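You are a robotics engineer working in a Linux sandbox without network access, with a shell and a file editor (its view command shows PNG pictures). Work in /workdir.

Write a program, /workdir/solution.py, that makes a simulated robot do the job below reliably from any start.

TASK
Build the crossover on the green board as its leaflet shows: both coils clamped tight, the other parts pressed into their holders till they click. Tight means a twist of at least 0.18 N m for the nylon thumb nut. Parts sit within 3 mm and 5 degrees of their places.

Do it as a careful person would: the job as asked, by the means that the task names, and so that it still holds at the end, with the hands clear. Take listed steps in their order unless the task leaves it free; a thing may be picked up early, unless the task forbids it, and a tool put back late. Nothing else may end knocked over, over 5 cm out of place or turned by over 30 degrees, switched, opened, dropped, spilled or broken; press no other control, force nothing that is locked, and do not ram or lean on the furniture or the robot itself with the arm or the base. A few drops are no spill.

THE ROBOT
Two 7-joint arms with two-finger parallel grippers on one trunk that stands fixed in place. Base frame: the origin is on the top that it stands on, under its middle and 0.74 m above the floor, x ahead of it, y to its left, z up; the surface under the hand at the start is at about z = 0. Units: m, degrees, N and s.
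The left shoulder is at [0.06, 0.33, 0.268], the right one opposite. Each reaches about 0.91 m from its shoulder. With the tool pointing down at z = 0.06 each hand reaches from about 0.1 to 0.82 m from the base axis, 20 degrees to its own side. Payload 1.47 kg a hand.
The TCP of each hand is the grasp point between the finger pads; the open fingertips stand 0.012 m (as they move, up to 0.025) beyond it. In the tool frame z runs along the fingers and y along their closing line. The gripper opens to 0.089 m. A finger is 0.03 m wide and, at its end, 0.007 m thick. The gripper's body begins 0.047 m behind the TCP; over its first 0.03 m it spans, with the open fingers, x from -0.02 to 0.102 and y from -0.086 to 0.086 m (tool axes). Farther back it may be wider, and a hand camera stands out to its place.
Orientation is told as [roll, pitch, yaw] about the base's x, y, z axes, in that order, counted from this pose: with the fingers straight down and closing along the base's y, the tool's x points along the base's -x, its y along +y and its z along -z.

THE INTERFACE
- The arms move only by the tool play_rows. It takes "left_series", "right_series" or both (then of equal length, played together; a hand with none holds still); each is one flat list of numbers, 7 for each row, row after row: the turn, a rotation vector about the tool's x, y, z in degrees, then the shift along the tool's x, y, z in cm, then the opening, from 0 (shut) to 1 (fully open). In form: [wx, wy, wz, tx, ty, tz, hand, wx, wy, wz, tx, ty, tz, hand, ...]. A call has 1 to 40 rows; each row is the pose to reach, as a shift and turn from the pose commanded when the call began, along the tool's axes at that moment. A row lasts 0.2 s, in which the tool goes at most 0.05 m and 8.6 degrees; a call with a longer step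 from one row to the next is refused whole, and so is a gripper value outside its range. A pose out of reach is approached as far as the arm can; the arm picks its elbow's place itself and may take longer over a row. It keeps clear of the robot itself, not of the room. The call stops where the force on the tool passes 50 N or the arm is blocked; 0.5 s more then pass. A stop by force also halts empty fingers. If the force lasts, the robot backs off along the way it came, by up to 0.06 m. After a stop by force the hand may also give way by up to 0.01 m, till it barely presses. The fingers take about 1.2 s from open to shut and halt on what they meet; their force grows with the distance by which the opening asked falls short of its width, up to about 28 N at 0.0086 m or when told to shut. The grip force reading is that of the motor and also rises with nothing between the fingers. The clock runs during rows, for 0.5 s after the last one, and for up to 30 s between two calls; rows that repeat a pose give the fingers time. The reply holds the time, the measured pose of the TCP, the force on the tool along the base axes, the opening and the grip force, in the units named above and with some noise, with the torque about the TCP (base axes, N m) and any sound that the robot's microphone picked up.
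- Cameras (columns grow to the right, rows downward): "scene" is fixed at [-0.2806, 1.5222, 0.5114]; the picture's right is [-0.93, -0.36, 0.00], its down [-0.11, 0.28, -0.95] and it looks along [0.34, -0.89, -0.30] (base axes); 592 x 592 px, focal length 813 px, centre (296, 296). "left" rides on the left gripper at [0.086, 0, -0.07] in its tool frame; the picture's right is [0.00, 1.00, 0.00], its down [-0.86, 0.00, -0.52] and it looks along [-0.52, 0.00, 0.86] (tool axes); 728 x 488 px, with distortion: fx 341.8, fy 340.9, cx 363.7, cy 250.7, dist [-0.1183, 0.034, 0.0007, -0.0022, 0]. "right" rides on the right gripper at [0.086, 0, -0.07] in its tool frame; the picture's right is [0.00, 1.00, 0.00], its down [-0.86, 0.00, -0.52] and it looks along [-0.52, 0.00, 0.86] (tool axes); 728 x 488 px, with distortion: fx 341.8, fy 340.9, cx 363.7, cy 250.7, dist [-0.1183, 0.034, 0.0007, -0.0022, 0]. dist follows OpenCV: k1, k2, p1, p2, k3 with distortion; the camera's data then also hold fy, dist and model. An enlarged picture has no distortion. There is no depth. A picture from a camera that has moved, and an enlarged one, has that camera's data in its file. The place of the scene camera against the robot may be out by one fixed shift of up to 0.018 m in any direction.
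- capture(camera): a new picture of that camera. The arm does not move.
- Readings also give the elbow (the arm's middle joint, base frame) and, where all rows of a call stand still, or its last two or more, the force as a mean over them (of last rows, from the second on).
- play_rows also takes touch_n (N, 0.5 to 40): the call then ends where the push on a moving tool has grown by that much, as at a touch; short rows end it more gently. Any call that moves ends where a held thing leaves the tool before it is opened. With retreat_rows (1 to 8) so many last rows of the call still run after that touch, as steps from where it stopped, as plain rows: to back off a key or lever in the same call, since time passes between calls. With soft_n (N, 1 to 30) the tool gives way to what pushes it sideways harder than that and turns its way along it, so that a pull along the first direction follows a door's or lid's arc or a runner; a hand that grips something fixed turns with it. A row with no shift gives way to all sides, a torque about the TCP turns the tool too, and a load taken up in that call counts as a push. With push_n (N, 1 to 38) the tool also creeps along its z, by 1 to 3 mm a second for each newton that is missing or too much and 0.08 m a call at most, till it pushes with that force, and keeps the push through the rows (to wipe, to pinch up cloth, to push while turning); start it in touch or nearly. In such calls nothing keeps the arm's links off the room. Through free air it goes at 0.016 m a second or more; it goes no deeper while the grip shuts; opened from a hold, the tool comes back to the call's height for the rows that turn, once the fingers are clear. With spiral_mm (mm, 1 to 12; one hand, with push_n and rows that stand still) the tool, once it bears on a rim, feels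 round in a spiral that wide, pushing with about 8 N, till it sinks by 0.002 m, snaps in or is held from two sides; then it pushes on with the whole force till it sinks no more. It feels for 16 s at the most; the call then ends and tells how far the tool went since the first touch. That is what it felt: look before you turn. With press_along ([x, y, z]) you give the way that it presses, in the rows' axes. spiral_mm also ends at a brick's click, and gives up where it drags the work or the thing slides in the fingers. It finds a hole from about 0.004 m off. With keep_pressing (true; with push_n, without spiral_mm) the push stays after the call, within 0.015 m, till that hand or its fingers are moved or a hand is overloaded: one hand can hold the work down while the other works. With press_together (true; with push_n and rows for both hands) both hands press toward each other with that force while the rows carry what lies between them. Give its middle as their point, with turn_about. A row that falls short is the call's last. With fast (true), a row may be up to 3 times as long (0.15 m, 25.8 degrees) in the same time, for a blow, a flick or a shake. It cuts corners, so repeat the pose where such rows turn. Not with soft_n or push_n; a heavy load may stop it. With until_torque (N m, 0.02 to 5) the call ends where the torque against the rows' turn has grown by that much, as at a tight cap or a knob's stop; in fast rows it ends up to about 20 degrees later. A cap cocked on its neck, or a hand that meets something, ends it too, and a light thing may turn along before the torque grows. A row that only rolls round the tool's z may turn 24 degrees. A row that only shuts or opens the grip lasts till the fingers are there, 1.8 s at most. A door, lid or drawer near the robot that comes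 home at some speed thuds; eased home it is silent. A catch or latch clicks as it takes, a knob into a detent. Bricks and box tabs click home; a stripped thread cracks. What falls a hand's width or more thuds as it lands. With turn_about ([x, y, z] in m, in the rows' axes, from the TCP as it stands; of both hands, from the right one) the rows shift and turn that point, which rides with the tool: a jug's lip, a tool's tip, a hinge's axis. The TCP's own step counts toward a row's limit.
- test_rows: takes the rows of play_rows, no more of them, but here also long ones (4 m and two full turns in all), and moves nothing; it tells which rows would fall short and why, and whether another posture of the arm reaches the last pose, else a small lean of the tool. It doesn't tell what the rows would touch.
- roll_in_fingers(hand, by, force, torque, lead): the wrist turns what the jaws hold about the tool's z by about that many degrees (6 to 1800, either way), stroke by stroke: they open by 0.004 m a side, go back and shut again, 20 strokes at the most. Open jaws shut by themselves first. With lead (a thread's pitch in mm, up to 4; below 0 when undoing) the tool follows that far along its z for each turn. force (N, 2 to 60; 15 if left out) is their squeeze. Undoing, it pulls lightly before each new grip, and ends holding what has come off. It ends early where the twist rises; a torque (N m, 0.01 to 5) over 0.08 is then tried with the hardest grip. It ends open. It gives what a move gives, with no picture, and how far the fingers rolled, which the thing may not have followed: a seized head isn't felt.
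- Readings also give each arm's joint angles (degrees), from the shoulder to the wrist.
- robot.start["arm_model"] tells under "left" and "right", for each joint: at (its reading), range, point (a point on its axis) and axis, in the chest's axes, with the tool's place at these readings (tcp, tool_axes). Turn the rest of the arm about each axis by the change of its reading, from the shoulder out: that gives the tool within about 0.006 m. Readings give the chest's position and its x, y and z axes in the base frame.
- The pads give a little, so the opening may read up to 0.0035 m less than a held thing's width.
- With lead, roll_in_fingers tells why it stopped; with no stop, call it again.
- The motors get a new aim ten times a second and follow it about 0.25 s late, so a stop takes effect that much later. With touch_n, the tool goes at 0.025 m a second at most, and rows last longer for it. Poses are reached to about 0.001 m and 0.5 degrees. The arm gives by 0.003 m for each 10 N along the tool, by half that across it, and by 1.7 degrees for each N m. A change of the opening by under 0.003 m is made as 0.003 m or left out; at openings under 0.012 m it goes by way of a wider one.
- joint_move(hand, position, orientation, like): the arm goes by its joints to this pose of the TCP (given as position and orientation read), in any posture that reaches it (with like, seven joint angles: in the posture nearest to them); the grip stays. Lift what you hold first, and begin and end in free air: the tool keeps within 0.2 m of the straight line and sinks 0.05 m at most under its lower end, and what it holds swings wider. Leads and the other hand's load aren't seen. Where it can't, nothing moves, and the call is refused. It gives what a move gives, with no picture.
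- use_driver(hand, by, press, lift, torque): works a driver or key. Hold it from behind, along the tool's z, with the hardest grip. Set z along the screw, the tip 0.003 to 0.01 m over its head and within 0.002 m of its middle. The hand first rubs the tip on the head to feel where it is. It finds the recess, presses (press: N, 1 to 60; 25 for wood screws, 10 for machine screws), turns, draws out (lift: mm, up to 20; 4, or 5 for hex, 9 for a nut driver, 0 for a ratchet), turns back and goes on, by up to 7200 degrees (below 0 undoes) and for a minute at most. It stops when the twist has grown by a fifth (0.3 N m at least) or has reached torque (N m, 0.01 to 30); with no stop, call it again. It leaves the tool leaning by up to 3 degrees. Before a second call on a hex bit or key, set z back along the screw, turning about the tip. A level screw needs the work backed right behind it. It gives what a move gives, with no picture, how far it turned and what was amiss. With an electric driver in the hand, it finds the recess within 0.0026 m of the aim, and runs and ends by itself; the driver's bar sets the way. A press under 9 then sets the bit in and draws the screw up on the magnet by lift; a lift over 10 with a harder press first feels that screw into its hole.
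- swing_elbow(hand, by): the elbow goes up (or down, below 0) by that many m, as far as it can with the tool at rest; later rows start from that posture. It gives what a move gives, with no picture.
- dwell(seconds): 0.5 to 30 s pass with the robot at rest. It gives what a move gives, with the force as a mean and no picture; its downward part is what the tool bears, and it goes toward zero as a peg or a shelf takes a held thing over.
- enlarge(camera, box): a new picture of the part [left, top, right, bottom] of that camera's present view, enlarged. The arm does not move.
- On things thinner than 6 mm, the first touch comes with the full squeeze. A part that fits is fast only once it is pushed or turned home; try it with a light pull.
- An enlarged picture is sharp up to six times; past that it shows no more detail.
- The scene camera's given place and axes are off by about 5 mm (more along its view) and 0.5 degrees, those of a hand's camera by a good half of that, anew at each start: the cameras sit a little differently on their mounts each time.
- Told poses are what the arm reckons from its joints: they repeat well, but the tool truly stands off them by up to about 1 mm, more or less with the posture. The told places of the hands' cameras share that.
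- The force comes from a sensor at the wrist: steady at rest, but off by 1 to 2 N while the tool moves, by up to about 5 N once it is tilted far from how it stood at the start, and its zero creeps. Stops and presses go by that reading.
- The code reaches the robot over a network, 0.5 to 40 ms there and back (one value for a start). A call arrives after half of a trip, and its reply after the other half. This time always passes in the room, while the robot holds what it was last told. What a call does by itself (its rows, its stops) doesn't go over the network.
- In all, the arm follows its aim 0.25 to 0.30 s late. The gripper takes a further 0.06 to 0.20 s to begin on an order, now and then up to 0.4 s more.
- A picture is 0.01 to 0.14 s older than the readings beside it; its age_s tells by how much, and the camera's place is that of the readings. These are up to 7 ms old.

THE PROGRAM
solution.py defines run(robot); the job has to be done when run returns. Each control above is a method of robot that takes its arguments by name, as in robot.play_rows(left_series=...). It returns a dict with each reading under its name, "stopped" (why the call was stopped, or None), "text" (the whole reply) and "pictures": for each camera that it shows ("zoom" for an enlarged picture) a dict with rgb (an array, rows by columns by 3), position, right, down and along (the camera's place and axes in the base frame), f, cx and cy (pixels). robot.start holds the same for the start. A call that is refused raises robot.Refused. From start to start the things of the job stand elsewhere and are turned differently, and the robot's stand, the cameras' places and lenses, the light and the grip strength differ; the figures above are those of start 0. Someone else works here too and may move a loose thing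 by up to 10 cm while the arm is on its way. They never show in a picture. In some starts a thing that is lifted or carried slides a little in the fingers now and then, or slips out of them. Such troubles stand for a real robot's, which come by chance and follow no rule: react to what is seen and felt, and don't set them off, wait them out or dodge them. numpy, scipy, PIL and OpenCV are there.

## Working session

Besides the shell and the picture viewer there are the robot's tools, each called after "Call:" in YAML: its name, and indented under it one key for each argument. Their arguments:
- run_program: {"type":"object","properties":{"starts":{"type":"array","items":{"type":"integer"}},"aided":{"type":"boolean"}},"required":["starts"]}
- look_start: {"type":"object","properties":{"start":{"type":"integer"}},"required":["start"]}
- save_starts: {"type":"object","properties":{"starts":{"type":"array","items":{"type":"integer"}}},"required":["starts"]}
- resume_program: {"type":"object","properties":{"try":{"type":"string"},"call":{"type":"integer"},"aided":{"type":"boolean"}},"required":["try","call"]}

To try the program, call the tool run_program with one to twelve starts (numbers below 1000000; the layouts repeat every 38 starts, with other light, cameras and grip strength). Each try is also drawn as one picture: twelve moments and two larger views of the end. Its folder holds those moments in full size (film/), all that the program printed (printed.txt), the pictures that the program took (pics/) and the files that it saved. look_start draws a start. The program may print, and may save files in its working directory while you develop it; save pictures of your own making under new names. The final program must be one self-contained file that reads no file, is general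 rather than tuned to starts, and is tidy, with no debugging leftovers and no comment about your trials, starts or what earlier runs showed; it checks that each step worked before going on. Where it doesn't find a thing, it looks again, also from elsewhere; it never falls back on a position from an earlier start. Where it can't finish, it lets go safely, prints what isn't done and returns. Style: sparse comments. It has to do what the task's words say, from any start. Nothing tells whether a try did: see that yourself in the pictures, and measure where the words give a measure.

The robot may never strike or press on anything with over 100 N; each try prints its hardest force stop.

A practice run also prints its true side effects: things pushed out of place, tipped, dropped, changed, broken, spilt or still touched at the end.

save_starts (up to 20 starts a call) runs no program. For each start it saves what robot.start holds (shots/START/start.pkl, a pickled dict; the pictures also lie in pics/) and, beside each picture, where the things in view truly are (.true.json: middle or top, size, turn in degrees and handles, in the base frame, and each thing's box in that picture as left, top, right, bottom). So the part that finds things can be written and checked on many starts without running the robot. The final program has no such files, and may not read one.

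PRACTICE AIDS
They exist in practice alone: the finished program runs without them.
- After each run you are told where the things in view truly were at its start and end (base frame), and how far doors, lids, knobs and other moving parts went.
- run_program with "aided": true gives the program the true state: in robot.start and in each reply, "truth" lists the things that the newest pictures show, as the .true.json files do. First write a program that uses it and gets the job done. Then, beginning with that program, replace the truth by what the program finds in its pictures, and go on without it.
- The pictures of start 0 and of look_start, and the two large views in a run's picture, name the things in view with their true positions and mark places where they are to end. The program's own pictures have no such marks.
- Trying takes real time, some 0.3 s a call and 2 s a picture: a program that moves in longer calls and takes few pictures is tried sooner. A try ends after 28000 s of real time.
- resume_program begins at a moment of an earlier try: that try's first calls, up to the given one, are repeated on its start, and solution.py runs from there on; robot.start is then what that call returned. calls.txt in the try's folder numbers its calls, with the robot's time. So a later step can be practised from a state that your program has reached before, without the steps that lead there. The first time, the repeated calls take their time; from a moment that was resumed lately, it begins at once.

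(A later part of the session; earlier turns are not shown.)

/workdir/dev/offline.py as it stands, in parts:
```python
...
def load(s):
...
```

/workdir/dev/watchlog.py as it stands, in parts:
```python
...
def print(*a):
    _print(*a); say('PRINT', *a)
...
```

Call:
run_program:
  starts: [201,190,193,195,197,203,206,209]
  aided: true

```text
start 201: the program ran to its end; ended at 1274 s after 475 calls; force stops 0; side effects: none; picture: runs/036_start201/film.png
truly, at the start (base frame, m): large coil middle [0.11, 0.136, 0.014], turned 64.0 degrees; small coil middle [0.187, -0.375, 0.01], turned -65.0 degrees; nylon thumb nut middle [0.343, -0.23, 0.008], turned 14.0 degrees; nylon thumb nut middle [0.355, -0.124, 0.008], turned 87.0 degrees; ceramic resistor middle [0.245, 0.355, 0.007], turned 105.0 degrees; ceramic resistor middle [0.017, -0.25, 0.006], turned -140.0 degrees; terminal plug middle [0.282, -0.387, 0.007], turned 48.0 degrees; terminal plug middle [0.226, 0.238, 0.007], turned 76.0 degrees; film capacitor middle [0.265, 0.143, 0.008], turned -151.0 degrees; round capacitor middle [0.046, -0.131, 0.015], turned -58.0 degrees; round capacitor middle [-0.024, 0.173, 0.011], turned 102.0 degrees; crossover leaflet middle [0.498, -0.064, 0.133], turned -93.0 degrees; crossover board middle [0.2, -0.08, 0.035], turned -90.0 degrees; felt pad middle [0.285, -0.49, 0.01], turned 90.0 degrees
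truly, at the end (base frame, m): large coil middle [0.235, 0.0, 0.035], turned 9.0 degrees; small coil middle [0.242, -0.167, 0.031], turned 7.0 degrees; nylon thumb nut middle [0.242, -0.168, 0.049], turned 1.0 degrees; nylon thumb nut middle [0.235, 0.0, 0.057], turned 102.0 degrees; ceramic resistor middle [0.192, -0.088, 0.031], turned 90.0 degrees; ceramic resistor middle [0.148, -0.088, 0.03], turned 90.0 degrees; terminal plug middle [0.136, 0.008, 0.032], turned 90.0 degrees; terminal plug middle [0.144, -0.168, 0.032], turned 90.0 degrees; film capacitor middle [0.174, -0.002, 0.037], turned 90.0 degrees; film capacitor middle [0.188, -0.166, 0.034], turned 90.0 degrees; round capacitor middle [0.246, -0.068, 0.044], turned 50.0 degrees; round capacitor middle [0.246, -0.116, 0.039], turned 8.0 degrees; window brace middle [0.191, -0.535, 0.047], turned -90.0 degrees; window brace middle [0.139, -0.535, 0.047], turned -90.0 degrees; felt pad middle [0.28, -0.585, 0.01], turned 90.0 degrees; felt pad middle [0.285, -0.49, 0.01], turned 90.0 degrees
R2: no clear route for the left arm
R2: no clear route for the left arm
R2: no clear route for the left arm

start 190: the program ran to its end; ended at 942 s after 334 calls; force stops 0; side effects: none; picture: runs/036_start190/film.png
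truly, at the start (base frame, m): large coil middle [0.378, 0.571, 0.014], turned -75.0 degrees; small coil middle [0.304, 0.025, 0.01], turned 157.0 degrees; nylon thumb nut middle [0.383, 0.209, 0.008], turned -150.0 degrees; nylon thumb nut middle [0.093, 0.57, 0.008], turned 161.0 degrees; ceramic resistor middle [0.194, 0.613, 0.007], turned -113.0 degrees; ceramic resistor middle [0.242, -0.095, 0.006], turned -6.0 degrees; terminal plug middle [0.447, -0.103, 0.007], turned 143.0 degrees; terminal plug middle [0.321, 0.453, 0.007], turned -58.0 degrees; film capacitor middle [-0.039, 0.103, 0.011], turned 139.0 degrees; film capacitor middle [0.4, 0.119, 0.008], turned 94.0 degrees; round capacitor middle [0.027, 0.163, 0.015], turned 19.0 degrees; round capacitor middle [0.246, 0.421, 0.011], turned 140.0 degrees; crossover leaflet middle [0.536, 0.193, 0.133], turned -88.0 degrees; crossover board middle [0.25, 0.22, 0.035], turned -90.0 degrees; felt pad middle [0.335, -0.19, 0.01], turned 90.0 degrees; window brace middle [0.241, -0.235, 0.047], turned -90.0 degrees
truly, at the end (base frame, m): large coil middle [0.285, 0.301, 0.035], turned -139.0 degrees; small coil middle [0.293, 0.132, 0.031], turned -178.0 degrees; nylon thumb nut middle [0.292, 0.132, 0.049], turned 145.0 degrees; nylon thumb nut middle [0.284, 0.3, 0.057], turned -30.0 degrees; ceramic resistor middle [0.242, 0.212, 0.031], turned 90.0 degrees; ceramic resistor middle [0.198, 0.212, 0.03], turned 91.0 degrees; terminal plug middle [0.185, 0.308, 0.032], turned 90.0 degrees; film capacitor middle [-0.039, 0.103, 0.011], turned 139.0 degrees; film capacitor middle [0.4, 0.119, 0.008], turned 94.0 degrees; round capacitor middle [0.027, 0.163, 0.015], turned 19.0 degrees; round capacitor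 middle [0.246, 0.421, 0.011], turned 140.0 degrees; small speaker cabinet middle [0.23, -0.51, 0.05], turned -90.0 degrees; small baffle middle [0.4, -0.51, 0.028], turned -90.0 degrees; cone driver middle [0.185, -0.745, 0.023], turned 90.0 degrees; brass thumb screw middle [0.348, -0.75, 0.024], turned 90.0 degrees
IN: the plug has slid in the fingers
OUT: the plug slipped out of the right hand
Stopped: the plug is not to be seen. Not done: plug at OUT, red capacitor at C3, yellow capacitor at C4, blue capacitor at C1, black capacitor at C2

start 193: the program ran to its end; ended at 1129 s after 443 calls; force stops 0; side effects: none; picture: runs/036_start193/film.png
truly, at the start (base frame, m): large coil middle [0.361, 0.154, 0.014], turned 71.0 degrees; small coil middle [0.371, -0.432, 0.01], turned 152.0 degrees; nylon thumb nut middle [0.05, -0.418, 0.008], turned -163.0 degrees; nylon thumb nut middle [0.237, -0.022, 0.008], turned 112.0 degrees; ceramic resistor middle [0.474, 0.124, 0.007], turned 57.0 degrees; ceramic resistor middle [0.156, -0.229, 0.006], turned -166.0 degrees; terminal plug middle [0.414, -0.242, 0.007], turned 92.0 degrees; terminal plug middle [0.353, -0.026, 0.007], turned -8.0 degrees; film capacitor middle [0.202, -0.432, 0.011], turned -44.0 degrees; film capacitor middle [0.345, 0.029, 0.008], turned -46.0 degrees; round capacitor middle [0.297, -0.506, 0.015], turned -6.0 degrees; round capacitor middle [0.435, 0.022, 0.011], turned 122.0 degrees; crossover board middle [0.3, -0.23, 0.035], turned -90.0 degrees; crossover leaflet middle [0.598, -0.262, 0.133], turned -96.0 degrees
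truly, at the end (base frame, m): large coil middle [0.334, -0.151, 0.035], turned 57.0 degrees; small coil middle [0.342, -0.318, 0.031], turned -170.0 degrees; nylon thumb nut middle [0.342, -0.318, 0.049], turned -162.0 degrees; nylon thumb nut middle [0.335, -0.15, 0.057], turned 62.0 degrees; ceramic resistor middle [0.292, -0.238, 0.031], turned 90.0 degrees; ceramic resistor middle [0.248, -0.238, 0.03], turned 90.0 degrees; terminal plug middle [0.244, -0.318, 0.032], turned 90.0 degrees; terminal plug middle [0.236, -0.142, 0.032], turned 90.0 degrees; film capacitor middle [0.274, -0.152, 0.037], turned 90.0 degrees; film capacitor middle [0.288, -0.316, 0.034], turned 90.0 degrees; round capacitor middle [0.346, -0.218, 0.044], turned -89.0 degrees; round capacitor middle [0.346, -0.266, 0.039], turned -18.0 degrees; window brace middle [0.239, -0.685, 0.047], turned -90.0 degrees; window brace middle [0.291, -0.685, 0.047], turned -90.0 degrees; horn driver middle [0.24, 0.72, 0.062], turned -90.0 degrees; brace rack middle [0.265, -0.685, 0.014], turned -90.0 degrees
R1: the hand met something on its way down

start 195: the program ran to its end; ended at 1122 s after 436 calls; force stops 0; side effects: none; picture: runs/036_start195/film.png
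truly, at the start (base frame, m): large coil middle [0.5, 0.151, 0.014], turned -100.0 degrees; small coil middle [0.427, -0.329, 0.01], turned -84.0 degrees; nylon thumb nut middle [0.405, -0.459, 0.008], turned -34.0 degrees; nylon thumb nut middle [0.21, 0.21, 0.008], turned -162.0 degrees; ceramic resistor middle [0.314, 0.305, 0.007], turned -67.0 degrees; ceramic resistor middle [0.206, -0.4, 0.006], turned 114.0 degrees; terminal plug middle [0.422, -0.106, 0.007], turned 82.0 degrees; terminal plug middle [0.369, 0.044, 0.007], turned -114.0 degrees; film capacitor middle [0.347, -0.373, 0.011], turned 131.0 degrees; film capacitor middle [0.082, -0.108, 0.008], turned -92.0 degrees; round capacitor middle [0.424, -0.185, 0.015], turned -15.0 degrees; round capacitor middle [0.19, 0.078, 0.011], turned 74.0 degrees; crossover leaflet middle [0.587, -0.261, 0.133], turned -88.0 degrees; crossover board middle [0.3, -0.13, 0.035], turned -90.0 degrees
truly, at the end (base frame, m): large coil middle [0.335, -0.05, 0.035], turned -44.0 degrees; small coil middle [0.342, -0.218, 0.031], turned -88.0 degrees; nylon thumb nut middle [0.335, -0.049, 0.057], turned -48.0 degrees; nylon thumb nut middle [0.342, -0.217, 0.049], turned -11.0 degrees; ceramic resistor middle [0.292, -0.137, 0.031], turned 90.0 degrees; ceramic resistor middle [0.248, -0.137, 0.03], turned 90.0 degrees; terminal plug middle [0.244, -0.217, 0.032], turned 90.0 degrees; terminal plug middle [0.236, -0.041, 0.032], turned 90.0 degrees; film capacitor middle [0.274, -0.051, 0.037], turned 90.0 degrees; film capacitor middle [0.288, -0.215, 0.034], turned 90.0 degrees; round capacitor middle [0.345, -0.117, 0.044], turned -50.0 degrees; round capacitor middle [0.345, -0.166, 0.039], turned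 -20.0 degrees; window brace middle [0.239, -0.585, 0.047], turned -90.0 degrees; window brace middle [0.291, -0.585, 0.047], turned -90.0 degrees; brace rack middle [0.265, -0.585, 0.014], turned -90.0 degrees; felt pad middle [0.385, -0.54, 0.01], turned 90.0 degrees
IN: the fingers did not close on the plug

start 197: the program ran to its end; ended at 1027 s after 382 calls; force stops 0; side effects: none; picture: runs/036_start197/film.png
truly, at the start (base frame, m): large coil middle [0.101, 0.065, 0.014], turned 145.0 degrees; small coil middle [0.213, -0.451, 0.01], turned 87.0 degrees; nylon thumb nut middle [0.331, -0.395, 0.008], turned -131.0 degrees; nylon thumb nut middle [0.349, 0.145, 0.008], turned -54.0 degrees; ceramic resistor middle [0.382, 0.066, 0.007], turned 131.0 degrees; ceramic resistor middle [0.456, -0.338, 0.006], turned 124.0 degrees; terminal plug middle [0.262, -0.386, 0.007], turned -95.0 degrees; terminal plug middle [0.293, 0.191, 0.007], turned -127.0 degrees; film capacitor middle [0.421, -0.199, 0.011], turned 75.0 degrees; film capacitor middle [0.323, 0.027, 0.008], turned -102.0 degrees; round capacitor middle [0.363, -0.463, 0.015], turned -86.0 degrees; round capacitor middle [0.265, 0.082, 0.011], turned 119.0 degrees; crossover leaflet middle [0.605, -0.122, 0.133], turned -89.0 degrees; crossover board middle [0.3, -0.18, 0.035], turned -90.0 degrees; felt pad middle [0.385, -0.59, 0.01], turned 90.0 degrees
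truly, at the end (base frame, m): large coil middle [0.335, -0.1, 0.035], turned 79.0 degrees; small coil middle [0.342, -0.268, 0.031], turned 173.0 degrees; nylon thumb nut middle [0.335, -0.1, 0.057], turned -134.0 degrees; nylon thumb nut middle [0.342, -0.268, 0.049], turned 155.0 degrees; ceramic resistor middle [0.292, -0.188, 0.031], turned 90.0 degrees; ceramic resistor middle [0.248, -0.188, 0.03], turned 90.0 degrees; terminal plug middle [0.236, -0.092, 0.032], turned 90.0 degrees; terminal plug middle [0.244, -0.268, 0.032], turned 90.0 degrees; film capacitor middle [0.274, -0.102, 0.037], turned 90.0 degrees; film capacitor middle [0.288, -0.266, 0.034], turned 90.0 degrees; round capacitor middle [0.346, -0.168, 0.044], turned -39.0 degrees; round capacitor middle [0.346, -0.216, 0.039], turned -20.0 degrees; window brace middle [0.239, -0.635, 0.047], turned -90.0 degrees; window brace middle [0.291, -0.635, 0.047], turned -90.0 degrees; brace rack middle [0.265, -0.635, 0.014], turned -90.0 degrees; felt pad middle [0.385, -0.59, 0.01], turned 90.0 degrees
L1: the thumb nut has slid in the fingers
L2: the thumb nut has slid in the fingers

start 203: the program ran to its end; ended at 1083 s after 400 calls; force stops 0; side effects: none; picture: runs/036_start203/film.png
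truly, at the start (base frame, m): large coil middle [0.344, 0.245, 0.014], turned -82.0 degrees; small coil middle [0.299, -0.365, 0.01], turned 93.0 degrees; nylon thumb nut middle [0.343, -0.462, 0.008], turned -101.0 degrees; nylon thumb nut middle [0.354, 0.109, 0.008], turned -24.0 degrees; ceramic resistor middle [0.512, 0.123, 0.007], turned 36.0 degrees; ceramic resistor middle [0.222, -0.401, 0.006], turned 37.0 degrees; terminal plug middle [0.426, -0.117, 0.007], turned -22.0 degrees; terminal plug middle [0.256, 0.161, 0.007], turned -86.0 degrees; film capacitor middle [0.198, -0.321, 0.011], turned 87.0 degrees; film capacitor middle [0.042, 0.116, 0.008], turned -109.0 degrees; round capacitor middle [0.172, -0.035, 0.015], turned -104.0 degrees; round capacitor middle [0.179, -0.121, 0.011], turned -57.0 degrees; crossover board middle [0.3, -0.13, 0.035], turned -90.0 degrees; crossover leaflet middle [0.597, -0.175, 0.133], turned -97.0 degrees
truly, at the end (base frame, m): large coil middle [0.335, -0.049, 0.035], turned -46.0 degrees; small coil middle [0.342, -0.218, 0.031], turned 109.0 degrees; nylon thumb nut middle [0.342, -0.218, 0.049], turned -119.0 degrees; nylon thumb nut middle [0.335, -0.05, 0.057], turned -32.0 degrees; ceramic resistor middle [0.292, -0.138, 0.031], turned 89.0 degrees; ceramic resistor middle [0.248, -0.138, 0.03], turned 90.0 degrees; terminal plug middle [0.244, -0.218, 0.032], turned 90.0 degrees; terminal plug middle [0.236, -0.042, 0.032], turned 90.0 degrees; film capacitor middle [0.274, -0.052, 0.037], turned 90.0 degrees; film capacitor middle [0.288, -0.216, 0.034], turned 90.0 degrees; round capacitor middle [0.346, -0.118, 0.044], turned -14.0 degrees; round capacitor middle [0.346, -0.166, 0.039], turned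 -20.0 degrees; window brace middle [0.239, -0.585, 0.047], turned -90.0 degrees; window brace middle [0.291, -0.585, 0.047], turned -90.0 degrees; brace rack middle [0.265, -0.585, 0.014], turned -90.0 degrees; felt pad middle [0.385, -0.54, 0.01], turned 90.0 degrees

start 206: the program ran to its end; ended at 1234 s after 482 calls; force stops 0; side effects: none; picture: runs/036_start206/film.png
truly, at the start (base frame, m): large coil middle [0.551, 0.377, 0.014], turned -61.0 degrees; small coil middle [0.413, -0.236, 0.01], turned 116.0 degrees; nylon thumb nut middle [0.115, -0.037, 0.008], turned -76.0 degrees; nylon thumb nut middle [0.341, 0.22, 0.008], turned 130.0 degrees; ceramic resistor middle [0.205, 0.346, 0.007], turned 133.0 degrees; ceramic resistor middle [0.1, -0.108, 0.006], turned -145.0 degrees; terminal plug middle [0.418, 0.009, 0.007], turned -58.0 degrees; terminal plug middle [0.174, 0.018, 0.007], turned -6.0 degrees; film capacitor middle [0.223, -0.221, 0.011], turned 106.0 degrees; film capacitor middle [0.093, 0.156, 0.008], turned 62.0 degrees; round capacitor middle [0.53, -0.2, 0.015], turned 110.0 degrees; round capacitor middle [0.242, 0.184, 0.011], turned 54.0 degrees; crossover leaflet middle [0.585, 0.084, 0.133], turned -84.0 degrees; crossover board middle [0.3, 0.02, 0.035], turned -90.0 degrees
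truly, at the end (base frame, m): large coil middle [0.335, 0.1, 0.035], turned -69.0 degrees; small coil middle [0.342, -0.069, 0.031], turned 100.0 degrees; nylon thumb nut middle [0.342, -0.068, 0.049], turned -163.0 degrees; nylon thumb nut middle [0.335, 0.1, 0.057], turned 106.0 degrees; ceramic resistor middle [0.292, 0.012, 0.031], turned 90.0 degrees; ceramic resistor middle [0.248, 0.012, 0.03], turned 90.0 degrees; terminal plug middle [0.236, 0.108, 0.032], turned 90.0 degrees; terminal plug middle [0.244, -0.068, 0.032], turned 90.0 degrees; film capacitor middle [0.274, 0.098, 0.037], turned -90.0 degrees; film capacitor middle [0.288, -0.066, 0.034], turned 90.0 degrees; round capacitor middle [0.346, 0.032, 0.044], turned -40.0 degrees; round capacitor middle [0.346, -0.016, 0.039], turned 58.0 degrees; window brace middle [0.239, -0.435, 0.047], turned -90.0 degrees; window brace middle [0.291, -0.435, 0.047], turned -90.0 degrees; small speaker cabinet middle [0.28, -0.71, 0.05], turned -90.0 degrees; brace rack middle [0.265, -0.435, 0.014], turned -90.0 degrees
L2: the hand met something on its way down
L2: the small coil slipped out of the left hand
C3: the red capacitor slipped out of the right hand

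start 209: the program ran to its end; ended at 1072 s after 413 calls; force stops 0; side effects: none; picture: runs/036_start209/film.png
truly, at the start (base frame, m): large coil middle [0.356, 0.259, 0.014], turned -137.0 degrees; small coil middle [0.344, -0.125, 0.01], turned -21.0 degrees; nylon thumb nut middle [0.052, -0.182, 0.008], turned -50.0 degrees; nylon thumb nut middle [0.283, 0.45, 0.008], turned 38.0 degrees; ceramic resistor middle [0.523, 0.336, 0.007], turned 4.0 degrees; ceramic resistor middle [0.433, -0.094, 0.006], turned 71.0 degrees; terminal plug middle [0.158, -0.178, 0.007], turned 40.0 degrees; terminal plug middle [0.375, 0.354, 0.007], turned 70.0 degrees; film capacitor middle [0.123, 0.047, 0.011], turned -21.0 degrees; film capacitor middle [0.441, 0.299, 0.008], turned 124.0 degrees; round capacitor middle [0.435, 0.06, 0.015], turned -72.0 degrees; round capacitor middle [0.201, 0.231, 0.011], turned -96.0 degrees; crossover leaflet middle [0.604, 0.037, 0.133], turned -96.0 degrees; crossover board middle [0.3, 0.07, 0.035], turned -90.0 degrees
truly, at the end (base frame, m): large coil middle [0.334, 0.15, 0.035], turned -153.0 degrees; small coil middle [0.341, -0.018, 0.031], turned -26.0 degrees; nylon thumb nut middle [0.342, -0.018, 0.049], turned 16.0 degrees; nylon thumb nut middle [0.335, 0.15, 0.057], turned -45.0 degrees; ceramic resistor middle [0.292, 0.062, 0.031], turned 90.0 degrees; ceramic resistor middle [0.248, 0.062, 0.03], turned 90.0 degrees; terminal plug middle [0.244, -0.018, 0.032], turned 90.0 degrees; terminal plug middle [0.236, 0.158, 0.032], turned 90.0 degrees; film capacitor middle [0.274, 0.148, 0.037], turned 90.0 degrees; film capacitor middle [0.288, -0.016, 0.034], turned 90.0 degrees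; round capacitor middle [0.346, 0.082, 0.044], turned 49.0 degrees; round capacitor middle [0.345, 0.034, 0.039], turned -33.0 degrees; small speaker cabinet middle [0.28, -0.66, 0.05], turned -90.0 degrees; window brace middle [0.239, -0.385, 0.047], turned -90.0 degrees; window brace middle [0.291, -0.385, 0.047], turned -90.0 degrees; brace rack middle [0.265, -0.385, 0.014], turned -90.0 degrees
L2: the fingers did not close on the small coil
```

```bash
cd /workdir; cat seg.sh; ls runs/036_start190 | head; grep -n "STEP" runs/036_start190/log.txt; 
```

```text
#!/bin/bash
# seg.sh run 'STEP a' 'STEP b'
awk "/$2/,/$3/" runs/$1/log.txt | sed 's/: the force on the tool changed.*/ T/;s/  */ /g;s/stopped in row/stop/' | cut -c1-${W:-165}
calib.pkl
calls.txt
data
film
film.png
log.txt
pics
printed.txt
seen.json
solution.py
62:STEP L1 large coil cpu 46
79:STEP L2 small coil cpu 49
96:STEP L1 thumb nut cpu 52
116:STEP L2 thumb nut cpu 55
136:STEP R1 white resistor cpu 58
196:STEP R2 green resistor cpu 67
237:STEP IN plug cpu 72
311:STEP OUT plug cpu 81
```

View /workdir/runs/036_start190/film.png

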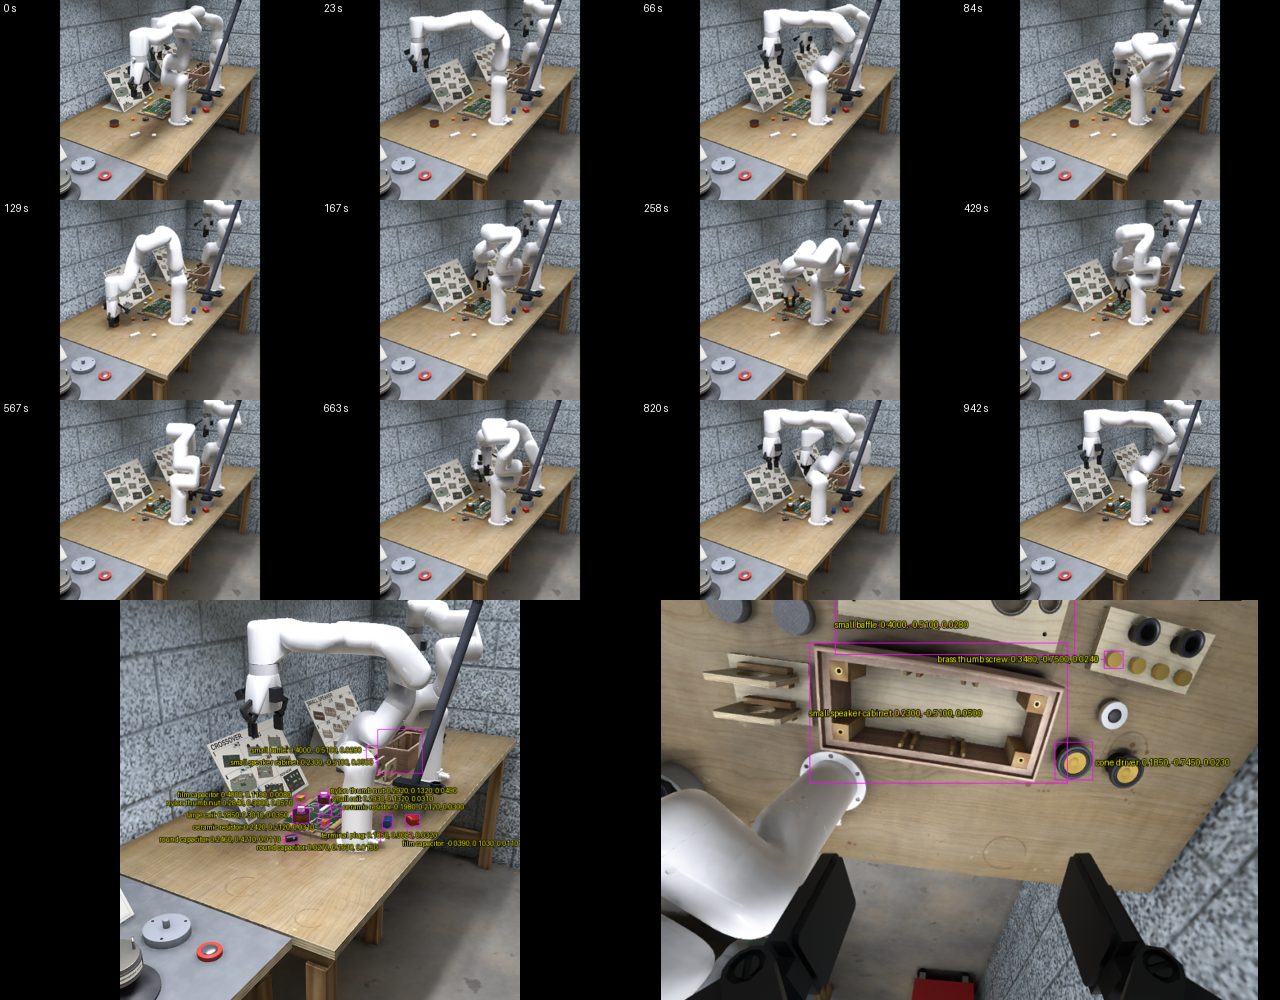

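```bash
cd /workdir; sed -n '237,420p' runs/036_start190/log.txt | sed 's/: the force on the tool changed.*/ T/;s/  */ /g;s/stopped in row/stop/' | cut -c1-220
```

```text
STEP IN plug cpu 72
 686.0 joint l [547.3 286.1 444.7] F [ 0.6 0.2 -0.1] w20.1 g0 [23, -33, -20, 138, 78, 23, -37] 
 689.1 joint l [240.7 540.7 399.7] F [ 0.4 -0.1 -0.1] w20.1 g0 [-50, -36, 0, 121, 0, 96, -60] 
 692.7 joint r [ 438. -308. 292.6] F [0.1 0.4 0. ] w60.0 g0 [-3, -18, 6, 125, 2, 75, 76] 
 695.0 joint r [ 436.6 -116.7 112.1] F [0.7 0.7 0.2] w60.0 g0 [22, 3, 8, 134, -1, 43, 156] 
 696.1 play_ r [ 436.8 -116.9 112.2] F [0.1 0.4 0. ] w39.9 g0 
 pic 39 sight
 accept plug merit 1.01 sure 15 err [-0.8 0.1 0. ] dz1 dy0 tilt 90/90 
 697.8 play_ r [ 436. -116. 112.2] F [0.2 0.5 0.1] w39.9 g0 
 701.8 play_ r {'touch_n': 5} [ 436. -115.6 27.1] F [0.2 0.4 0.3] w39.9 g0 
 703.1 play_ r [ 436. -115.6 27.1] F [0.2 0.3 0.2] w26.1 g28 
 704.3 play_ r [ 435.6 -116.1 112.1] F [ 0.1 0.5 -0.4] w26.1 g28 
 710.3 joint r [294.8 74.2 193.3] F [ 0. 0.4 -0.1] w26.1 g28 [26, 27, 1, 120, 75, 99, 32] 
 712.0 play_ l [239.9 540.1 400.1] F [0.5 0. 0. ] w27.9 g0 
 714.5 joint l [289.1 98. 274.9] F [ 0.1 -0.2 0.2] w27.9 g0 [38, -29, -1, 136, 13, 74, -102] 
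 pic 40 offer
 pic 41 offer
 held q0.59 slid [-0.7 0.1 -0.2] rot [0. 0. 0.] 
 held q0.65 slid [-0.8 -0. -0.6] rot [0. 0. 0.] 
 offer plug err [-1. -0.2 -0.4] dz1 dy1 tilt 0/1 sure 32
 716.0 play_ l [291.1 97.8 275.6] F [0.4 0.1 0.4] w27.9 g0 
 718.1 play_ l {'touch_n': 4} [285.1 91.9 238.7] F [ 0.3 -0.2 0.3] w27.9 g0 
 719.9 play_ l [285.2 91.7 239.9] F [0. 0.4 0.7] w14.1 g28 
 721.0 play_ r [294.5 74. 193.2] F [ 0.2 0.6 -0.1] w39.9 g0 
 722.0 play_ r [336.8 31.2 193.6] F [ 0. 0.6 -0.1] w39.9 g0 
 723.7 joint r [312.6 -22.3 214.4] F [0.3 0.6 0.2] w39.9 g0 [12, 14, 5, 128, 62, 97, 27] 
 726.3 joint r [ 240. -540.1 400.3] F [0.3 0.5 0.1] w39.9 g0 [-50, -36, 0, 121, 0, 96, -60] 
 728.9 joint l [441.1 67.8 280.7] F [ 0.5 -0.2 0.8] w14.1 g28 [40, -25, 0, 149, 91, 8, -71] 
 REFUSED joint_move was refused: it found no way there; nothing moved [186.2 283.7 143.5] [ 42. -22. -0. 157. 168. -54. -40.]
 REFUSED joint_move was refused: it found no way there; nothing moved [392.3 212.5 190.1] [ 41. -23. -0. 153. 129. -23. -55.]
 730.0 joint l [440.2 141.3 240. ] F [ 0.5 -0.3 0.3] w14.1 g28 [36, -24, 4, 153, 104, -6, -57] 
 731.2 joint l [392.3 212.4 190.1] F [0.4 0.1 0.2] w14.1 g28 [42, -23, 0, 154, 127, -24, -53] 
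 732.8 joint l [186.6 283.6 143.7] F [ 0.5 -0.2 0.1] w14.1 g28 [45, -21, -2, 157, 167, -54, -39] 
 pic 42 seat
 held q0.64 slid [-1.8 -0.5 3.8] rot [0. 0. 0.] SLID
 inhand plug err [-0.8 -0. -0.1] dz3 dy3 tilt 0/3 board [-0.1 -0.5]
PRINT IN: the plug has slid in the fingers
 pic 43 held
 held q0.63 slid [-0.9 0. 1. ] rot [0. 0. 0.] 
 inhand plug err [-1.7 0. 0.9] dz3 dy3 tilt 0/3 board [0. 0.]
 REFUSED joint_move was refused: it found no way there; nothing moved [445.2 -8.3 219.3] [ 49. -6. -1. 139. 87. 4. -99.]
 736.1 joint l [399.5 183.5 172.3] F [0.6 0. 0.5] w14.1 g28 [48, -14, -2, 148, 126, -26, -68] 
 REFUSED joint_move was refused: it found no way there; nothing moved [445.2 -8.3 219.3] [ 49. -6. -1. 139. 87. 4. -99.]
 737.4 joint l [447.2 86.6 202.6] F [ 0.4 -0.4 0.2] w14.1 g29 [49, -10, -2, 144, 107, -11, -84] 
 738.5 joint l [445. -8.7 219.5] F [ 0.2 0.2 -0.3] w14.1 g28 [50, -6, -2, 139, 87, 3, -100] 
 741.3 joint l [301.7 -26.3 129.4] F [0.6 0. 0.6] w14.1 g27 [48, 9, 5, 122, 5, 62, -159] 
 742.3 play_ l [294.3 -22.4 75.5] F [ 0.2 -0.4 0.4] w14.1 g28 
 745.4 play_ l {'touch_n': 3} [293.6 -21.1 44.5] F [0.2 0.2 0.9] w14.1 g28 stop 13 (left hand) T
 746.5 play_ l [293.6 -21.1 44.5] F [ 0.1 -0.1 0.6] w27.9 g0 
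 747.7 play_ l [301.4 -26.4 129.6] F [0.1 0.5 0.2] w27.9 g0 
 748.8 joint l [302.9 -27.3 122. ] F [0.1 0.1 0.8] w27.9 g0 [50, 10, 3, 122, 5, 61, -160] 
 749.5 play_ l [302.9 -27.2 121.9] F [0.1 0.5 0.7] w27.9 g0 
 pic 44 sight
 accept plug merit 0.97 sure 31 err [ 0.1 -0.8 0. ] dz0 dy1 tilt 0/0 
 751.1 play_ l [302.5 -26.3 121.9] F [0.3 0.2 0.6] w27.9 g0 
 755.1 play_ l {'touch_n': 5} [294.1 -21.5 37.2] F [-0.1 0.2 0.9] w27.9 g0 
 756.4 play_ l [294.3 -21.3 37.1] F [-0.2 0.3 0.5] w14.1 g28 
 757.6 play_ l [302.2 -25.7 121.9] F [ 0.5 -0.3 0.5] w14.1 g28 
 760.7 joint l [445.1 -5.4 212.9] F [0.2 0.1 0.4] w14.1 g28 [44, -6, 4, 140, 87, 4, -100] 
 REFUSED joint_move was refused: it found no way there; nothing moved [186.3 283. 141. ] [ 43. -21. -0. 157. 168. -54. -40.]
 REFUSED joint_move was refused: it found no way there; nothing moved [399.2 185.2 170.1] [ 43. -14. 2. 148. 128. -25. -70.]
 761.8 joint l [447.5 90.2 197.4] F [ 0.3 -0.1 -0.3] w14.1 g28 [42, -10, 4, 145, 103, -10, -80] 
 763.0 joint l [399.7 185. 170.4] F [ 0.6 -0.2 0.3] w14.1 g28 [46, -14, 0, 149, 126, -25, -69] 
 764.6 joint l [186.5 283.5 140.6] F [0.2 0.1 0.2] w14.1 g28 [43, -21, 0, 157, 168, -54, -39] 
 pic 45 seat
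 held q0.67 slid [-0.4 -0.5 -0.4] rot [0. 0. 0.] 
 inhand plug err [-0.3 0.2 0.3] dz0 dy0 tilt 0/0 board [0.2 0.3]
 766.1 play_ l [186.2 302.4 75.8] F [0.3 0.7 0.4] w14.1 g28 
 768.1 play_ l {'touch_n': 4} [187.2 303.1 65.9] F [0.1 0. 0.9] w14.1 g28 stop 7 (left hand) T
 769.8 play_ l {'push_n': 12} [186. 302.6 61.8] F [-0.4 -0.4 13.3] w14.1 g27 
 778.4 play_ l {'push_n': 26, 'spiral_mm': 4} [184.4 300.8 61.1] F [1.9 1.2 0.8] w14.1 g28 left hand out of reach, approached as far as the arm can: row 3 (row 3: the arm would meet the robot's body; short by 0.0 m and 0
 779.2 play_ l {'push_n': 26} [184.3 300.7 61. ] F [ 3.4 2.7 17.4] w14.1 g28 left hand out of reach, approached as far as the arm can: row 1 (row 1: the arm would meet the robot's body; short by 0.0 m and 0.0 degrees)
 781.1 play_ l [184.5 300.8 61. ] F [0.6 0.5 0. ] w21.9 g0 
 781.8 play_ l [184.1 301.2 83.4] F [ 0.5 -0.1 0.5] w21.9 g0 left hand out of reach, approached as far as the arm can: row 1 (row 1: the arm would meet the robot's body; short by 0.012 m and 0.0 degrees)
STEP OUT plug cpu 81
 784.1 joint l [454.1 101.8 330.5] F [ 0.3 -0.5 0.7] w21.9 g0 [63, -30, -18, 144, 104, -13, 0] 
 787.6 joint l [335.9 460.7 112.4] F [ 0.2 -0.3 0.5] w21.9 g0 [-25, -22, 0, 159, 0, 42, 7] 
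 789.5 play_ l [334.5 461.1 112.3] F [ 0.3 -0.7 0.1] w39.9 g0 
 pic 46 sight
 accept plug merit 1.06 sure 17 err [-1.3 -0.5 0. ] dz0 dy0 tilt 90/90 
 791.1 play_ l [334.1 462. 112.3] F [ 0.5 -0.5 0.4] w39.9 g0 
 795.3 play_ l {'touch_n': 5} [333.8 461.9 26.4] F [ 0.4 -0.2 0.7] w39.9 g0 
 796.6 play_ l [333.7 461.8 26.4] F [0.4 0. 0.5] w26.1 g28 
 797.8 play_ l [333.4 461.8 111.4] F [0.4 0.1 0.1] w26.1 g28 
 800.8 joint l [360.2 431.3 159.7] F [ 0.2 -0.1 0.3] w26.1 g28 [-21, -23, 1, 150, 3, 55, 9] 
 802.9 joint l [284.6 106.5 193.1] F [-0.1 0.4 0.4] w26.1 g28 [-9, 4, 5, 156, 72, 97, 20] 
 804.1 play_ r [ 240.4 -539.8 400. ] F [-0.2 0.4 0.2] w27.9 g0 
 806.7 joint r [ 438.4 -288.8 353.5] F [-0.3 0.3 0.1] w27.9 g0 [6, -19, 0, 115, 0, 84, -81] 
 809.4 joint r [280.8 87.7 276.5] F [-0.1 0.4 -0.2] w27.9 g0 [59, -1, 3, 110, 0, 71, -103] 
 pic 47 offer
 pic 48 offer
 held q0.66 slid [ 2.6 -0.6 0.7] rot [0. 0. 0.] 
 held q0.70 slid [-1.8 -1.1 1. ] rot [0. 0. 0.] 
 offer plug err [-2.1 -0.5 0.7] dz1 dy1 tilt 0/1 sure 33
 811.5 play_ r [278.7 86.8 276.3] F [-0.1 0.6 0.1] w27.9 g0 
 813.6 play_ r {'touch_n': 4} [278.4 86.7 237. ] F [0.1 0.5 0.3] w27.9 g0 
 815.0 play_ r [278.4 86.6 236.7] F [-0.4 -0.2 0.5] w14.1 g28 
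 816.2 play_ l [284.8 107. 193. ] F [-0.2 0.2 0.6] w39.9 g0 
 817.1 play_ l [300.6 164.9 193.1] F [0.3 0. 0.5] w39.9 g0 
 819.7 joint l [239.6 540.2 400.2] F [ 0.4 -0.4 0.2] w39.9 g0 [-50, -37, 0, 121, 0, 96, -60] 
 825.7 joint r [194.3 131.9 146.1] F [0. 0.4 0.2] w14.1 g28 [68, 8, 6, 122, -1, 51, 164] 
 pic 49 seat
 held q0.53 slid [-0.5 0.1 0.3] rot [0. 0. 0.] 
 inhand plug err [ 0.7 -0.2 -0.9] dz1 dy1 tilt 0/1 board [-0.4 -0.6]
 827.1 play_ r [194.1 130.7 79.2] F [-0.2 0.3 -0.1] w14.1 g28 
 829.3 play_ r {'touch_n': 4} [194. 130.4 66.7] F [-0.2 0.4 0.4] w14.1 g28 stop 8 (right hand) T
 831.0 play_ r {'push_n': 12} [194. 130.7 66.5] F [-1.5 -4.1 13.6] w14.1 g29 
 838.5 play_ r {'push_n': 26, 'spiral_mm': 4} [193.3 127.5 67.5] F [-0.2 -0.3 1. ] w0.0 g23 the right tool went since the first touch: [-0.0007, -0.0032, 0.0006] | heard: snap | stop 3 (right hand): it sank and bears aga
 839.6 play_ r [193.4 127.8 146.6] F [-0.1 0.4 0.1] w0.0 g23 
PRINT OUT: the plug slipped out of the right hand
 SEARCH plug [193.4 128. 38.3]
 843.0 joint r [ 452.9 -246.4 292.8] F [0.1 0.3 0. ] w0.0 g22 [11, -15, 1, 122, 0, 73, 52] 
 845.9 joint r [ 239.6 -540.1 400.4] F [0.1 0.4 0.1] w0.0 g23 [-50, -37, 0, 121, 0, 96, -60] 
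 848.9 joint l [193.1 128.5 199.5] F [0.3 0. 0.3] w39.9 g0 [57, -48, 0, 160, 0, 68, 57] 
 850.5 play_ l [193.5 128.2 199.8] F [0.4 0.1 0.6] w88.8 g0 
 pic 50 search
 853.4 joint l [193.4 128.1 199.4] F [ 0.5 -0.5 0.1] w88.8 g0 [57, -48, -1, 160, 0, 68, -33] 
 pic 51 search
 858.1 joint l [193.5 128.3 199.7] F [0.1 0.2 0. ] w88.8 g0 [56, -48, 1, 160, 1, 68, 146] 
 pic 52 search
 863.6 joint l [239.6 540.1 399.9] F [0.5 0. 0.5] w88.8 g0 [-50, -37, 0, 121, 0, 96, -60] 
 866.4 joint r [ 444.1 -248.3 318. ] F [0.2 0.3 0.1] w0.0 g22 [12, -17, 0, 119, 0, 78, -83] 
 868.4 joint r [192.9 127. 200.4] F [-0.2 0.5 0.1] w0.0 g23 [63, 3, 11, 118, -1, 59, -106] 
 871.1 play_ r [193.7 127.4 200.1] F [0. 0.5 0. ] w88.8 g0 
 pic 53 search
 874.4 joint r [ 443.8 -248.2 317.1] F [0. 0.3 0. ] w88.8 g0 [7, -17, 5, 119, 0, 78, -82] 
 876.4 joint r [ 239.6 -540.1 399.5] F [ 0.1 0.2 -0.1] w88.8 g0 [-50, -37, 0, 121, 0, 96, -59] 
 878.7 joint l [299.7 199.5 360. ] F [-0.1 0.3 0.2] w88.8 g0 [30, -39, -1, 129, 0, 90, -131] 
 pic 54 search
 884.4 joint l [280.1 299.8 359.9] F [0.5 0. 0.5] w88.8 g0 [6, -49, 1, 134, 1, 95, 117] 
 pic 55 search
 886.9 joint l [440.1 250. 360.7] F [ 0.6 -0.2 0.2] w88.8 g0 [13, -17, -1, 113, 0, 84, 32] 
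 pic 56 search
 888.7 joint l [219.7 99.8 360.3] F [ 0. -0.2 -0.1] w88.8 g0 [52, -38, 2, 128, 1, 90, 74] 
 pic 57 search
 891.5 joint l [439.8 580.4 360.6] F [ 0.4 -0.2 0. ] w88.8 g0 [-29, -4, -4, 100, 0, 84, -13] 
 pic 58 search
 893.7 joint l [200.7 600.4 359.9] F [ 0.2 -0.2 0.7] w88.8 g0 [-62, -33, 0, 125, 0, 88, -42] 
 pic 59 search
 896.5 joint l [279.9 450.5 360. ] F [ 0.5 -0.1 0.3] w88.8 g0 [-29, -44, 0, 131, 0, 92, -99] 
 pic 60 search
 898.3 joint l [240. 540.9 400.3] F [ 0.3 -0.3 -0.1] w88.8 g0 [-49, -36, 0, 121, 0, 96, -60] 
 900.6 joint r [ 300.2 -199.8 359.7] F [ 0.5 0. -0.1] w88.8 g0 [30, -39, -1, 129, 0, 90, -131] 
 pic 61 search
 906.3 joint r [ 279.6 -299.9 359.7] F [0.2 0.4 0. ] w88.8 g0 [6, -50, 1, 134, 1, 95, 117] 
 pic 62 search
 908.8 joint r [ 439.8 -250.1 360. ] F [ 0.1 0.3 -0.1] w88.8 g0 [12, -17, 0, 113, 0, 84, 32] 
 pic 63 search
 910.7 joint r [219.4 -99.8 359.7] F [ 0.3 0.2 -0.1] w88.8 g0 [52, -38, 2, 128, 1, 90, 74] 
 pic 64 search
 914.0 joint r [ 440. -579.1 360. ] F [-0.1 0.3 -0.3] w88.8 g0 [-30, -4, -3, 100, 0, 84, -13] 
 pic 65 search
 916.3 joint r [ 200.8 -599.5 360.3] F [ 0. 0.4 -0.2] w88.8 g0 [-62, -33, 0, 125, 0, 88, -42] 
 pic 66 search
 919.1 joint r [ 280.2 -450.2 360. ] F [ 0.1 0.3 -0.1] w88.8 g0 [-29, -44, 0, 132, 0, 92, -99] 
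 pic 67 search
 NOTFOUND [193.4 128. 38.3] err [-0.6 -4. 6.3] dz0 dy0 tilt 0/0 BIGERR {'name': 'terminal plug', 'centre': [0.194, 0.132, 0.032], 'size': [0.026, 0.014, 0.022], 'yaw': 90.0, 'tilt': 0, 'foot_top_z': [0.021, 0.043]}
PRINT Stopped: the plug is not to be seen. Not done: plug at OUT, red capacitor at C3, yellow capacitor at C4, blue capacitor at C1, black capacitor at C2
 942.3 joint r [ 240. -540.5 400.3] F [ 0. 0.4 -0.2] w88.8 g0 [-50, -36, 0, 121, 0, 96, -59] 
END cpu 113
```

```bash
cd /workdir; grep -n " 838.5\| 778.4" runs/036_start190/log.txt; grep -h "spiral_mm': 4" runs/03[1-6]_*/log.txt | grep -v "push_n': 9" | sed 's/  */ /g' | cut -c1-330 | tail -50; cat dev/crop.py; python3 - <<'E'
import json
d=json.load(open('/workdir/runs/036_start190/seen.json'))
print(type(d), list(d)[:10] if isinstance(d,dict) else len(d))
E
```

```text
307: 778.4 play_ l {'push_n': 26, 'spiral_mm': 4} [184.4 300.8  61.1] F [1.9 1.2 0.8] w14.1 g28  left hand out of reach, approached as far as the arm can: row 3 (row 3: the arm would meet the robot's body; short by 0.0 m and 0.0 degrees) | the left tool went since the first touch: [-0.0014, -0.0018, -0.0011] | heard: snap | stopped in row 3 (left hand): i
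344: 838.5 play_ r {'push_n': 26, 'spiral_mm': 4} [193.3 127.5  67.5] F [-0.2 -0.3  1. ] w0.0 g23  the right tool went since the first touch: [-0.0007, -0.0032, 0.0006] | heard: snap | stopped in row 3 (right hand): it sank and bears again, or is held from two sides; the commanded pose is now the measured one
 883.1 play_ l {'push_n': 26, 'spiral_mm': 4} [273.5 -50.4 58.7] F [-0.4 -2. 0.7] w21.8 g28 the left tool went since the first touch: [-0.0011, 0.0009, -0.0013] | heard: snap | stopped in row 3 (left hand): it sank and bears again, or is held from two sides; the commanded pose is now the measured one
 656.6 play_ r {'push_n': 26, 'spiral_mm': 4} [247.5 -38.1 54.2] F [-0.3 0.2 0.9] w12.0 g28 the right tool went since the first touch: [0.0001, 0.0, -0.005] | heard: snap | stopped in row 3 (right hand): it sank and bears again, or is held from two sides; the commanded pose is now the measured one
 935.9 play_ r {'push_n': 26, 'spiral_mm': 4} [ 287.4 -315.7 60.8] F [0.2 0.5 0.8] w16.0 g28 the right tool went since the first touch: [-0.0004, 0.0003, -0.0047] | heard: snap | stopped in row 3 (right hand): it sank and bears again, or is held from two sides; the commanded pose is now the measured one
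 765.1 play_ r {'push_n': 26, 'spiral_mm': 4} [ 243.6 -118.2 57.5] F [-0.5 -1.1 1.5] w14.0 g28 the right tool went since the first touch: [-0.0007, -0.0003, -0.0045] | heard: snap | stopped in row 3 (right hand): it sank and bears again, or is held from two sides; the commanded pose is now the measured one
 929.7 play_ r {'push_n': 26, 'spiral_mm': 4} [ 287.5 -116.4 59.7] F [-0.4 -0.5 0.4] w16.1 g28 the right tool went since the first touch: [0.0001, -0.0007, -0.0047] | heard: snap | stopped in row 3 (right hand): it sank and bears again, or is held from two sides; the commanded pose is now the measured one
 725.2 play_ r {'push_n': 26, 'spiral_mm': 4} [ 246.2 -269.8 59. ] F [-0.8 0.4 3.5] w14.1 g28 the right tool went since the first touch: [0.001, -0.0011, -0.0011] | heard: snap | stopped in row 3 (right hand): it sank and bears again, or is held from two sides; the commanded pose is now the measured one
 817.5 play_ r {'push_n': 26, 'spiral_mm': 4} [ 244. -218.5 61.7] F [-0.8 -0.6 0.6] w13.9 g28 the right tool went since the first touch: [0.0002, 0.0002, -0.0007] | heard: snap | stopped in row 3 (right hand): it sank and bears again, or is held from two sides; the commanded pose is now the measured one
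 836.2 play_ r {'push_n': 26, 'spiral_mm': 4} [ 243.9 -217.7 57.5] F [0.8 0.1 0.5] w14.1 g28 the right tool went since the first touch: [-0.0006, -0.0009, -0.0049] | heard: snap | stopped in row 3 (right hand): it sank and bears again, or is held from two sides; the commanded pose is now the measured one
 958.1 play_ r {'push_n': 26, 'spiral_mm': 4} [ 287.7 -216. 59.2] F [ 0.3 -0.3 0.7] w16.0 g28 the right tool went since the first touch: [-0.0007, -0.0004, -0.0048] | heard: snap | stopped in row 3 (right hand): it sank and bears again, or is held from two sides; the commanded pose is now the measured one
 833.2 play_ l {'push_n': 26, 'spiral_mm': 4} [237.9 133.7 60.7] F [ 0.2 -0.2 0.6] w15.8 g28 the left tool went since the first touch: [-0.0008, -0.0002, -0.0049] | heard: snap | stopped in row 3 (left hand): it sank and bears again, or is held from two sides; the commanded pose is now the measured one
 798.9 play_ r {'push_n': 26, 'spiral_mm': 4} [ 244.1 -317.8 58. ] F [ 0.6 -1.2 0.6] w13.9 g28 the right tool went since the first touch: [-0.0007, -0.0001, -0.0049] | heard: snap | stopped in row 3 (right hand): it sank and bears again, or is held from two sides; the commanded pose is now the measured one
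 744.5 play_ r {'push_n': 26, 'spiral_mm': 4} [243.8 -18.6 58.4] F [0.4 0.2 0.6] w14.0 g28 the right tool went since the first touch: [-0.0006, -0.0009, -0.0049] | heard: snap | stopped in row 3 (right hand): it sank and bears again, or is held from two sides; the commanded pose is now the measured one
 957.8 play_ r {'push_n': 26, 'spiral_mm': 4} [ 345.5 -212.6 64.1] F [ 0.4 -1.3 1. ] w21.6 g28 the right tool went since the first touch: [-0.0004, 0.0027, -0.0113] | heard: snap | stopped in row 3 (right hand): it sank and bears again, or is held from two sides; the commanded pose is now the measured one
 907.7 play_ r {'push_n': 26, 'spiral_mm': 4} [243.8 -68.2 58.2] F [-0.2 -0.3 1.9] w13.9 g28 the right tool went since the first touch: [-0.0003, -0.0007, -0.005] | heard: snap | stopped in row 3 (right hand): it sank and bears again, or is held from two sides; the commanded pose is now the measured one
 847.5 play_ r {'push_n': 26, 'spiral_mm': 4} [ 248.1 -138.8 55.4] F [-0.6 -1.6 1.7] w12.0 g28 the right tool went since the first touch: [0.0002, -0.0002, -0.0051] | heard: snap | stopped in row 3 (right hand): it sank and bears again, or is held from two sides; the commanded pose is now the measured one
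 920.6 play_ l {'push_n': 26, 'spiral_mm': 4} [235.6 -40.8 58.6] F [0.3 0.9 1.1] w14.0 g28 the left tool went since the first touch: [-0.0005, 0.0011, -0.005] | heard: snap | stopped in row 3 (left hand): it sank and bears again, or is held from two sides; the commanded pose is now the measured one
 985.2 play_ r {'push_n': 26, 'spiral_mm': 4} [ 243.6 -219. 58.8] F [-0.4 -1.8 1.4] w14.0 g28 the right tool went since the first touch: [-0.0004, -0.0003, -0.0046] | heard: snap | stopped in row 3 (right hand): it sank and bears again, or is held from two sides; the commanded pose is now the measured one
1249.1 play_ l {'push_n': 26, 'spiral_mm': 4} [ 340.9 -117.5 77.5] F [-4.7 2.5 9.5] w29.7 g28 the left tool went since the first touch: [-0.0046, -0.0002, -0.0011]
1215.2 play_ l {'push_n': 26, 'spiral_mm': 4} [273.6 48.3 55.9] F [0.4 0.4 0.8] w22.1 g28 the left tool went since the first touch: [-0.0006, 0.0003, -0.0049] | heard: snap | stopped in row 3 (left hand): it sank and bears again, or is held from two sides; the commanded pose is now the measured one
1199.4 play_ r {'push_n': 26, 'spiral_mm': 4} [ 287.5 -215.8 60.5] F [ 0.5 -0.2 0.5] w16.0 g28 the right tool went since the first touch: [-0.0007, -0.0007, -0.005] | heard: snap | stopped in row 3 (right hand): it sank and bears again, or is held from two sides; the commanded pose is now the measured one
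 623.9 play_ l {'push_n': 26, 'spiral_mm': 4} [242.3 213.3 58.8] F [-1.6 -0.3 2.4] w14.1 g28 the left tool went since the first touch: [0.0001, 0.001, -0.0011] | heard: snap | stopped in row 3 (left hand): it sank and bears again, or is held from two sides; the commanded pose is now the measured one
 778.4 play_ l {'push_n': 26, 'spiral_mm': 4} [184.4 300.8 61.1] F [1.9 1.2 0.8] w14.1 g28 left hand out of reach, approached as far as the arm can: row 3 (row 3: the arm would meet the robot's body; short by 0.0 m and 0.0 degrees) | the left tool went since the first touch: [-0.0014, -0.0018, -0.0011] | heard: snap | stopped in
 838.5 play_ r {'push_n': 26, 'spiral_mm': 4} [193.3 127.5 67.5] F [-0.2 -0.3 1. ] w0.0 g23 the right tool went since the first touch: [-0.0007, -0.0032, 0.0006] | heard: snap | stopped in row 3 (right hand): it sank and bears again, or is held from two sides; the commanded pose is now the measured one
 641.8 play_ r {'push_n': 26, 'spiral_mm': 4} [ 292.2 -239.1 56.1] F [-0.9 0.7 1.4] w14.0 g28 the right tool went since the first touch: [-0.0003, -0.0011, -0.0011] | heard: snap | stopped in row 3 (right hand): it sank and bears again, or is held from two sides; the commanded pose is now the measured one
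 876.5 play_ r {'push_n': 26, 'spiral_mm': 4} [ 243.5 -218.2 58.4] F [-0.3 0.2 0.8] w13.9 g28 the right tool went since the first touch: [-0.0002, -0.0005, -0.0049] | heard: snap | stopped in row 3 (right hand): it sank and bears again, or is held from two sides; the commanded pose is now the measured one
 974.8 play_ r {'push_n': 26, 'spiral_mm': 4} [ 287.6 -216.6 61.1] F [-0.5 -0.6 0.8] w16.1 g28 the right tool went since the first touch: [-0.0007, -0.0007, -0.0049] | heard: snap | stopped in row 3 (right hand): it sank and bears again, or is held from two sides; the commanded pose is now the measured one
 600.3 play_ l {'push_n': 26, 'spiral_mm': 4} [ 291.3 -137.4 56.7] F [0.6 0.6 0.4] w14.1 g28 the left tool went since the first touch: [-0.0008, 0.0008, -0.0012] | heard: snap | stopped in row 3 (left hand): it sank and bears again, or is held from two sides; the commanded pose is now the measured one
# crops around the guessed part in data/*.pkl pictures: crop.py RUN n n n ...
import os,sys,glob,pickle,cv2,numpy as np
ims=[]
for n in sys.argv[2:]:
    d=pickle.load(open(glob.glob(f'/workdir/runs/{sys.argv[1]}/data/{int(n):03d}_*')[0],'rb')); p=d['pic']
    q=d['guess'][:3,3]-np.array(p['position']); x,y,z=(q@np.array(p[k]) for k in('right','down','along')); u,v=p['cx']+p['f']*x/z,p['cy']+p['f']*y/z
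    im=cv2.getRectSubPix(np.ascontiguousarray(p['rgb'][:,:,::-1]),(int(os.environ.get("S",110)),)*2,(u,v)); im=cv2.resize(im,(330,330),interpolation=cv2.INTER_CUBIC); cv2.putText(im,n,(4,16),0,.55,(0,0,255),2); ims.append(im)
cv2.imwrite('/workdir/view/a.jpg',np.hstack(ims))
<class 'list'> 28
```

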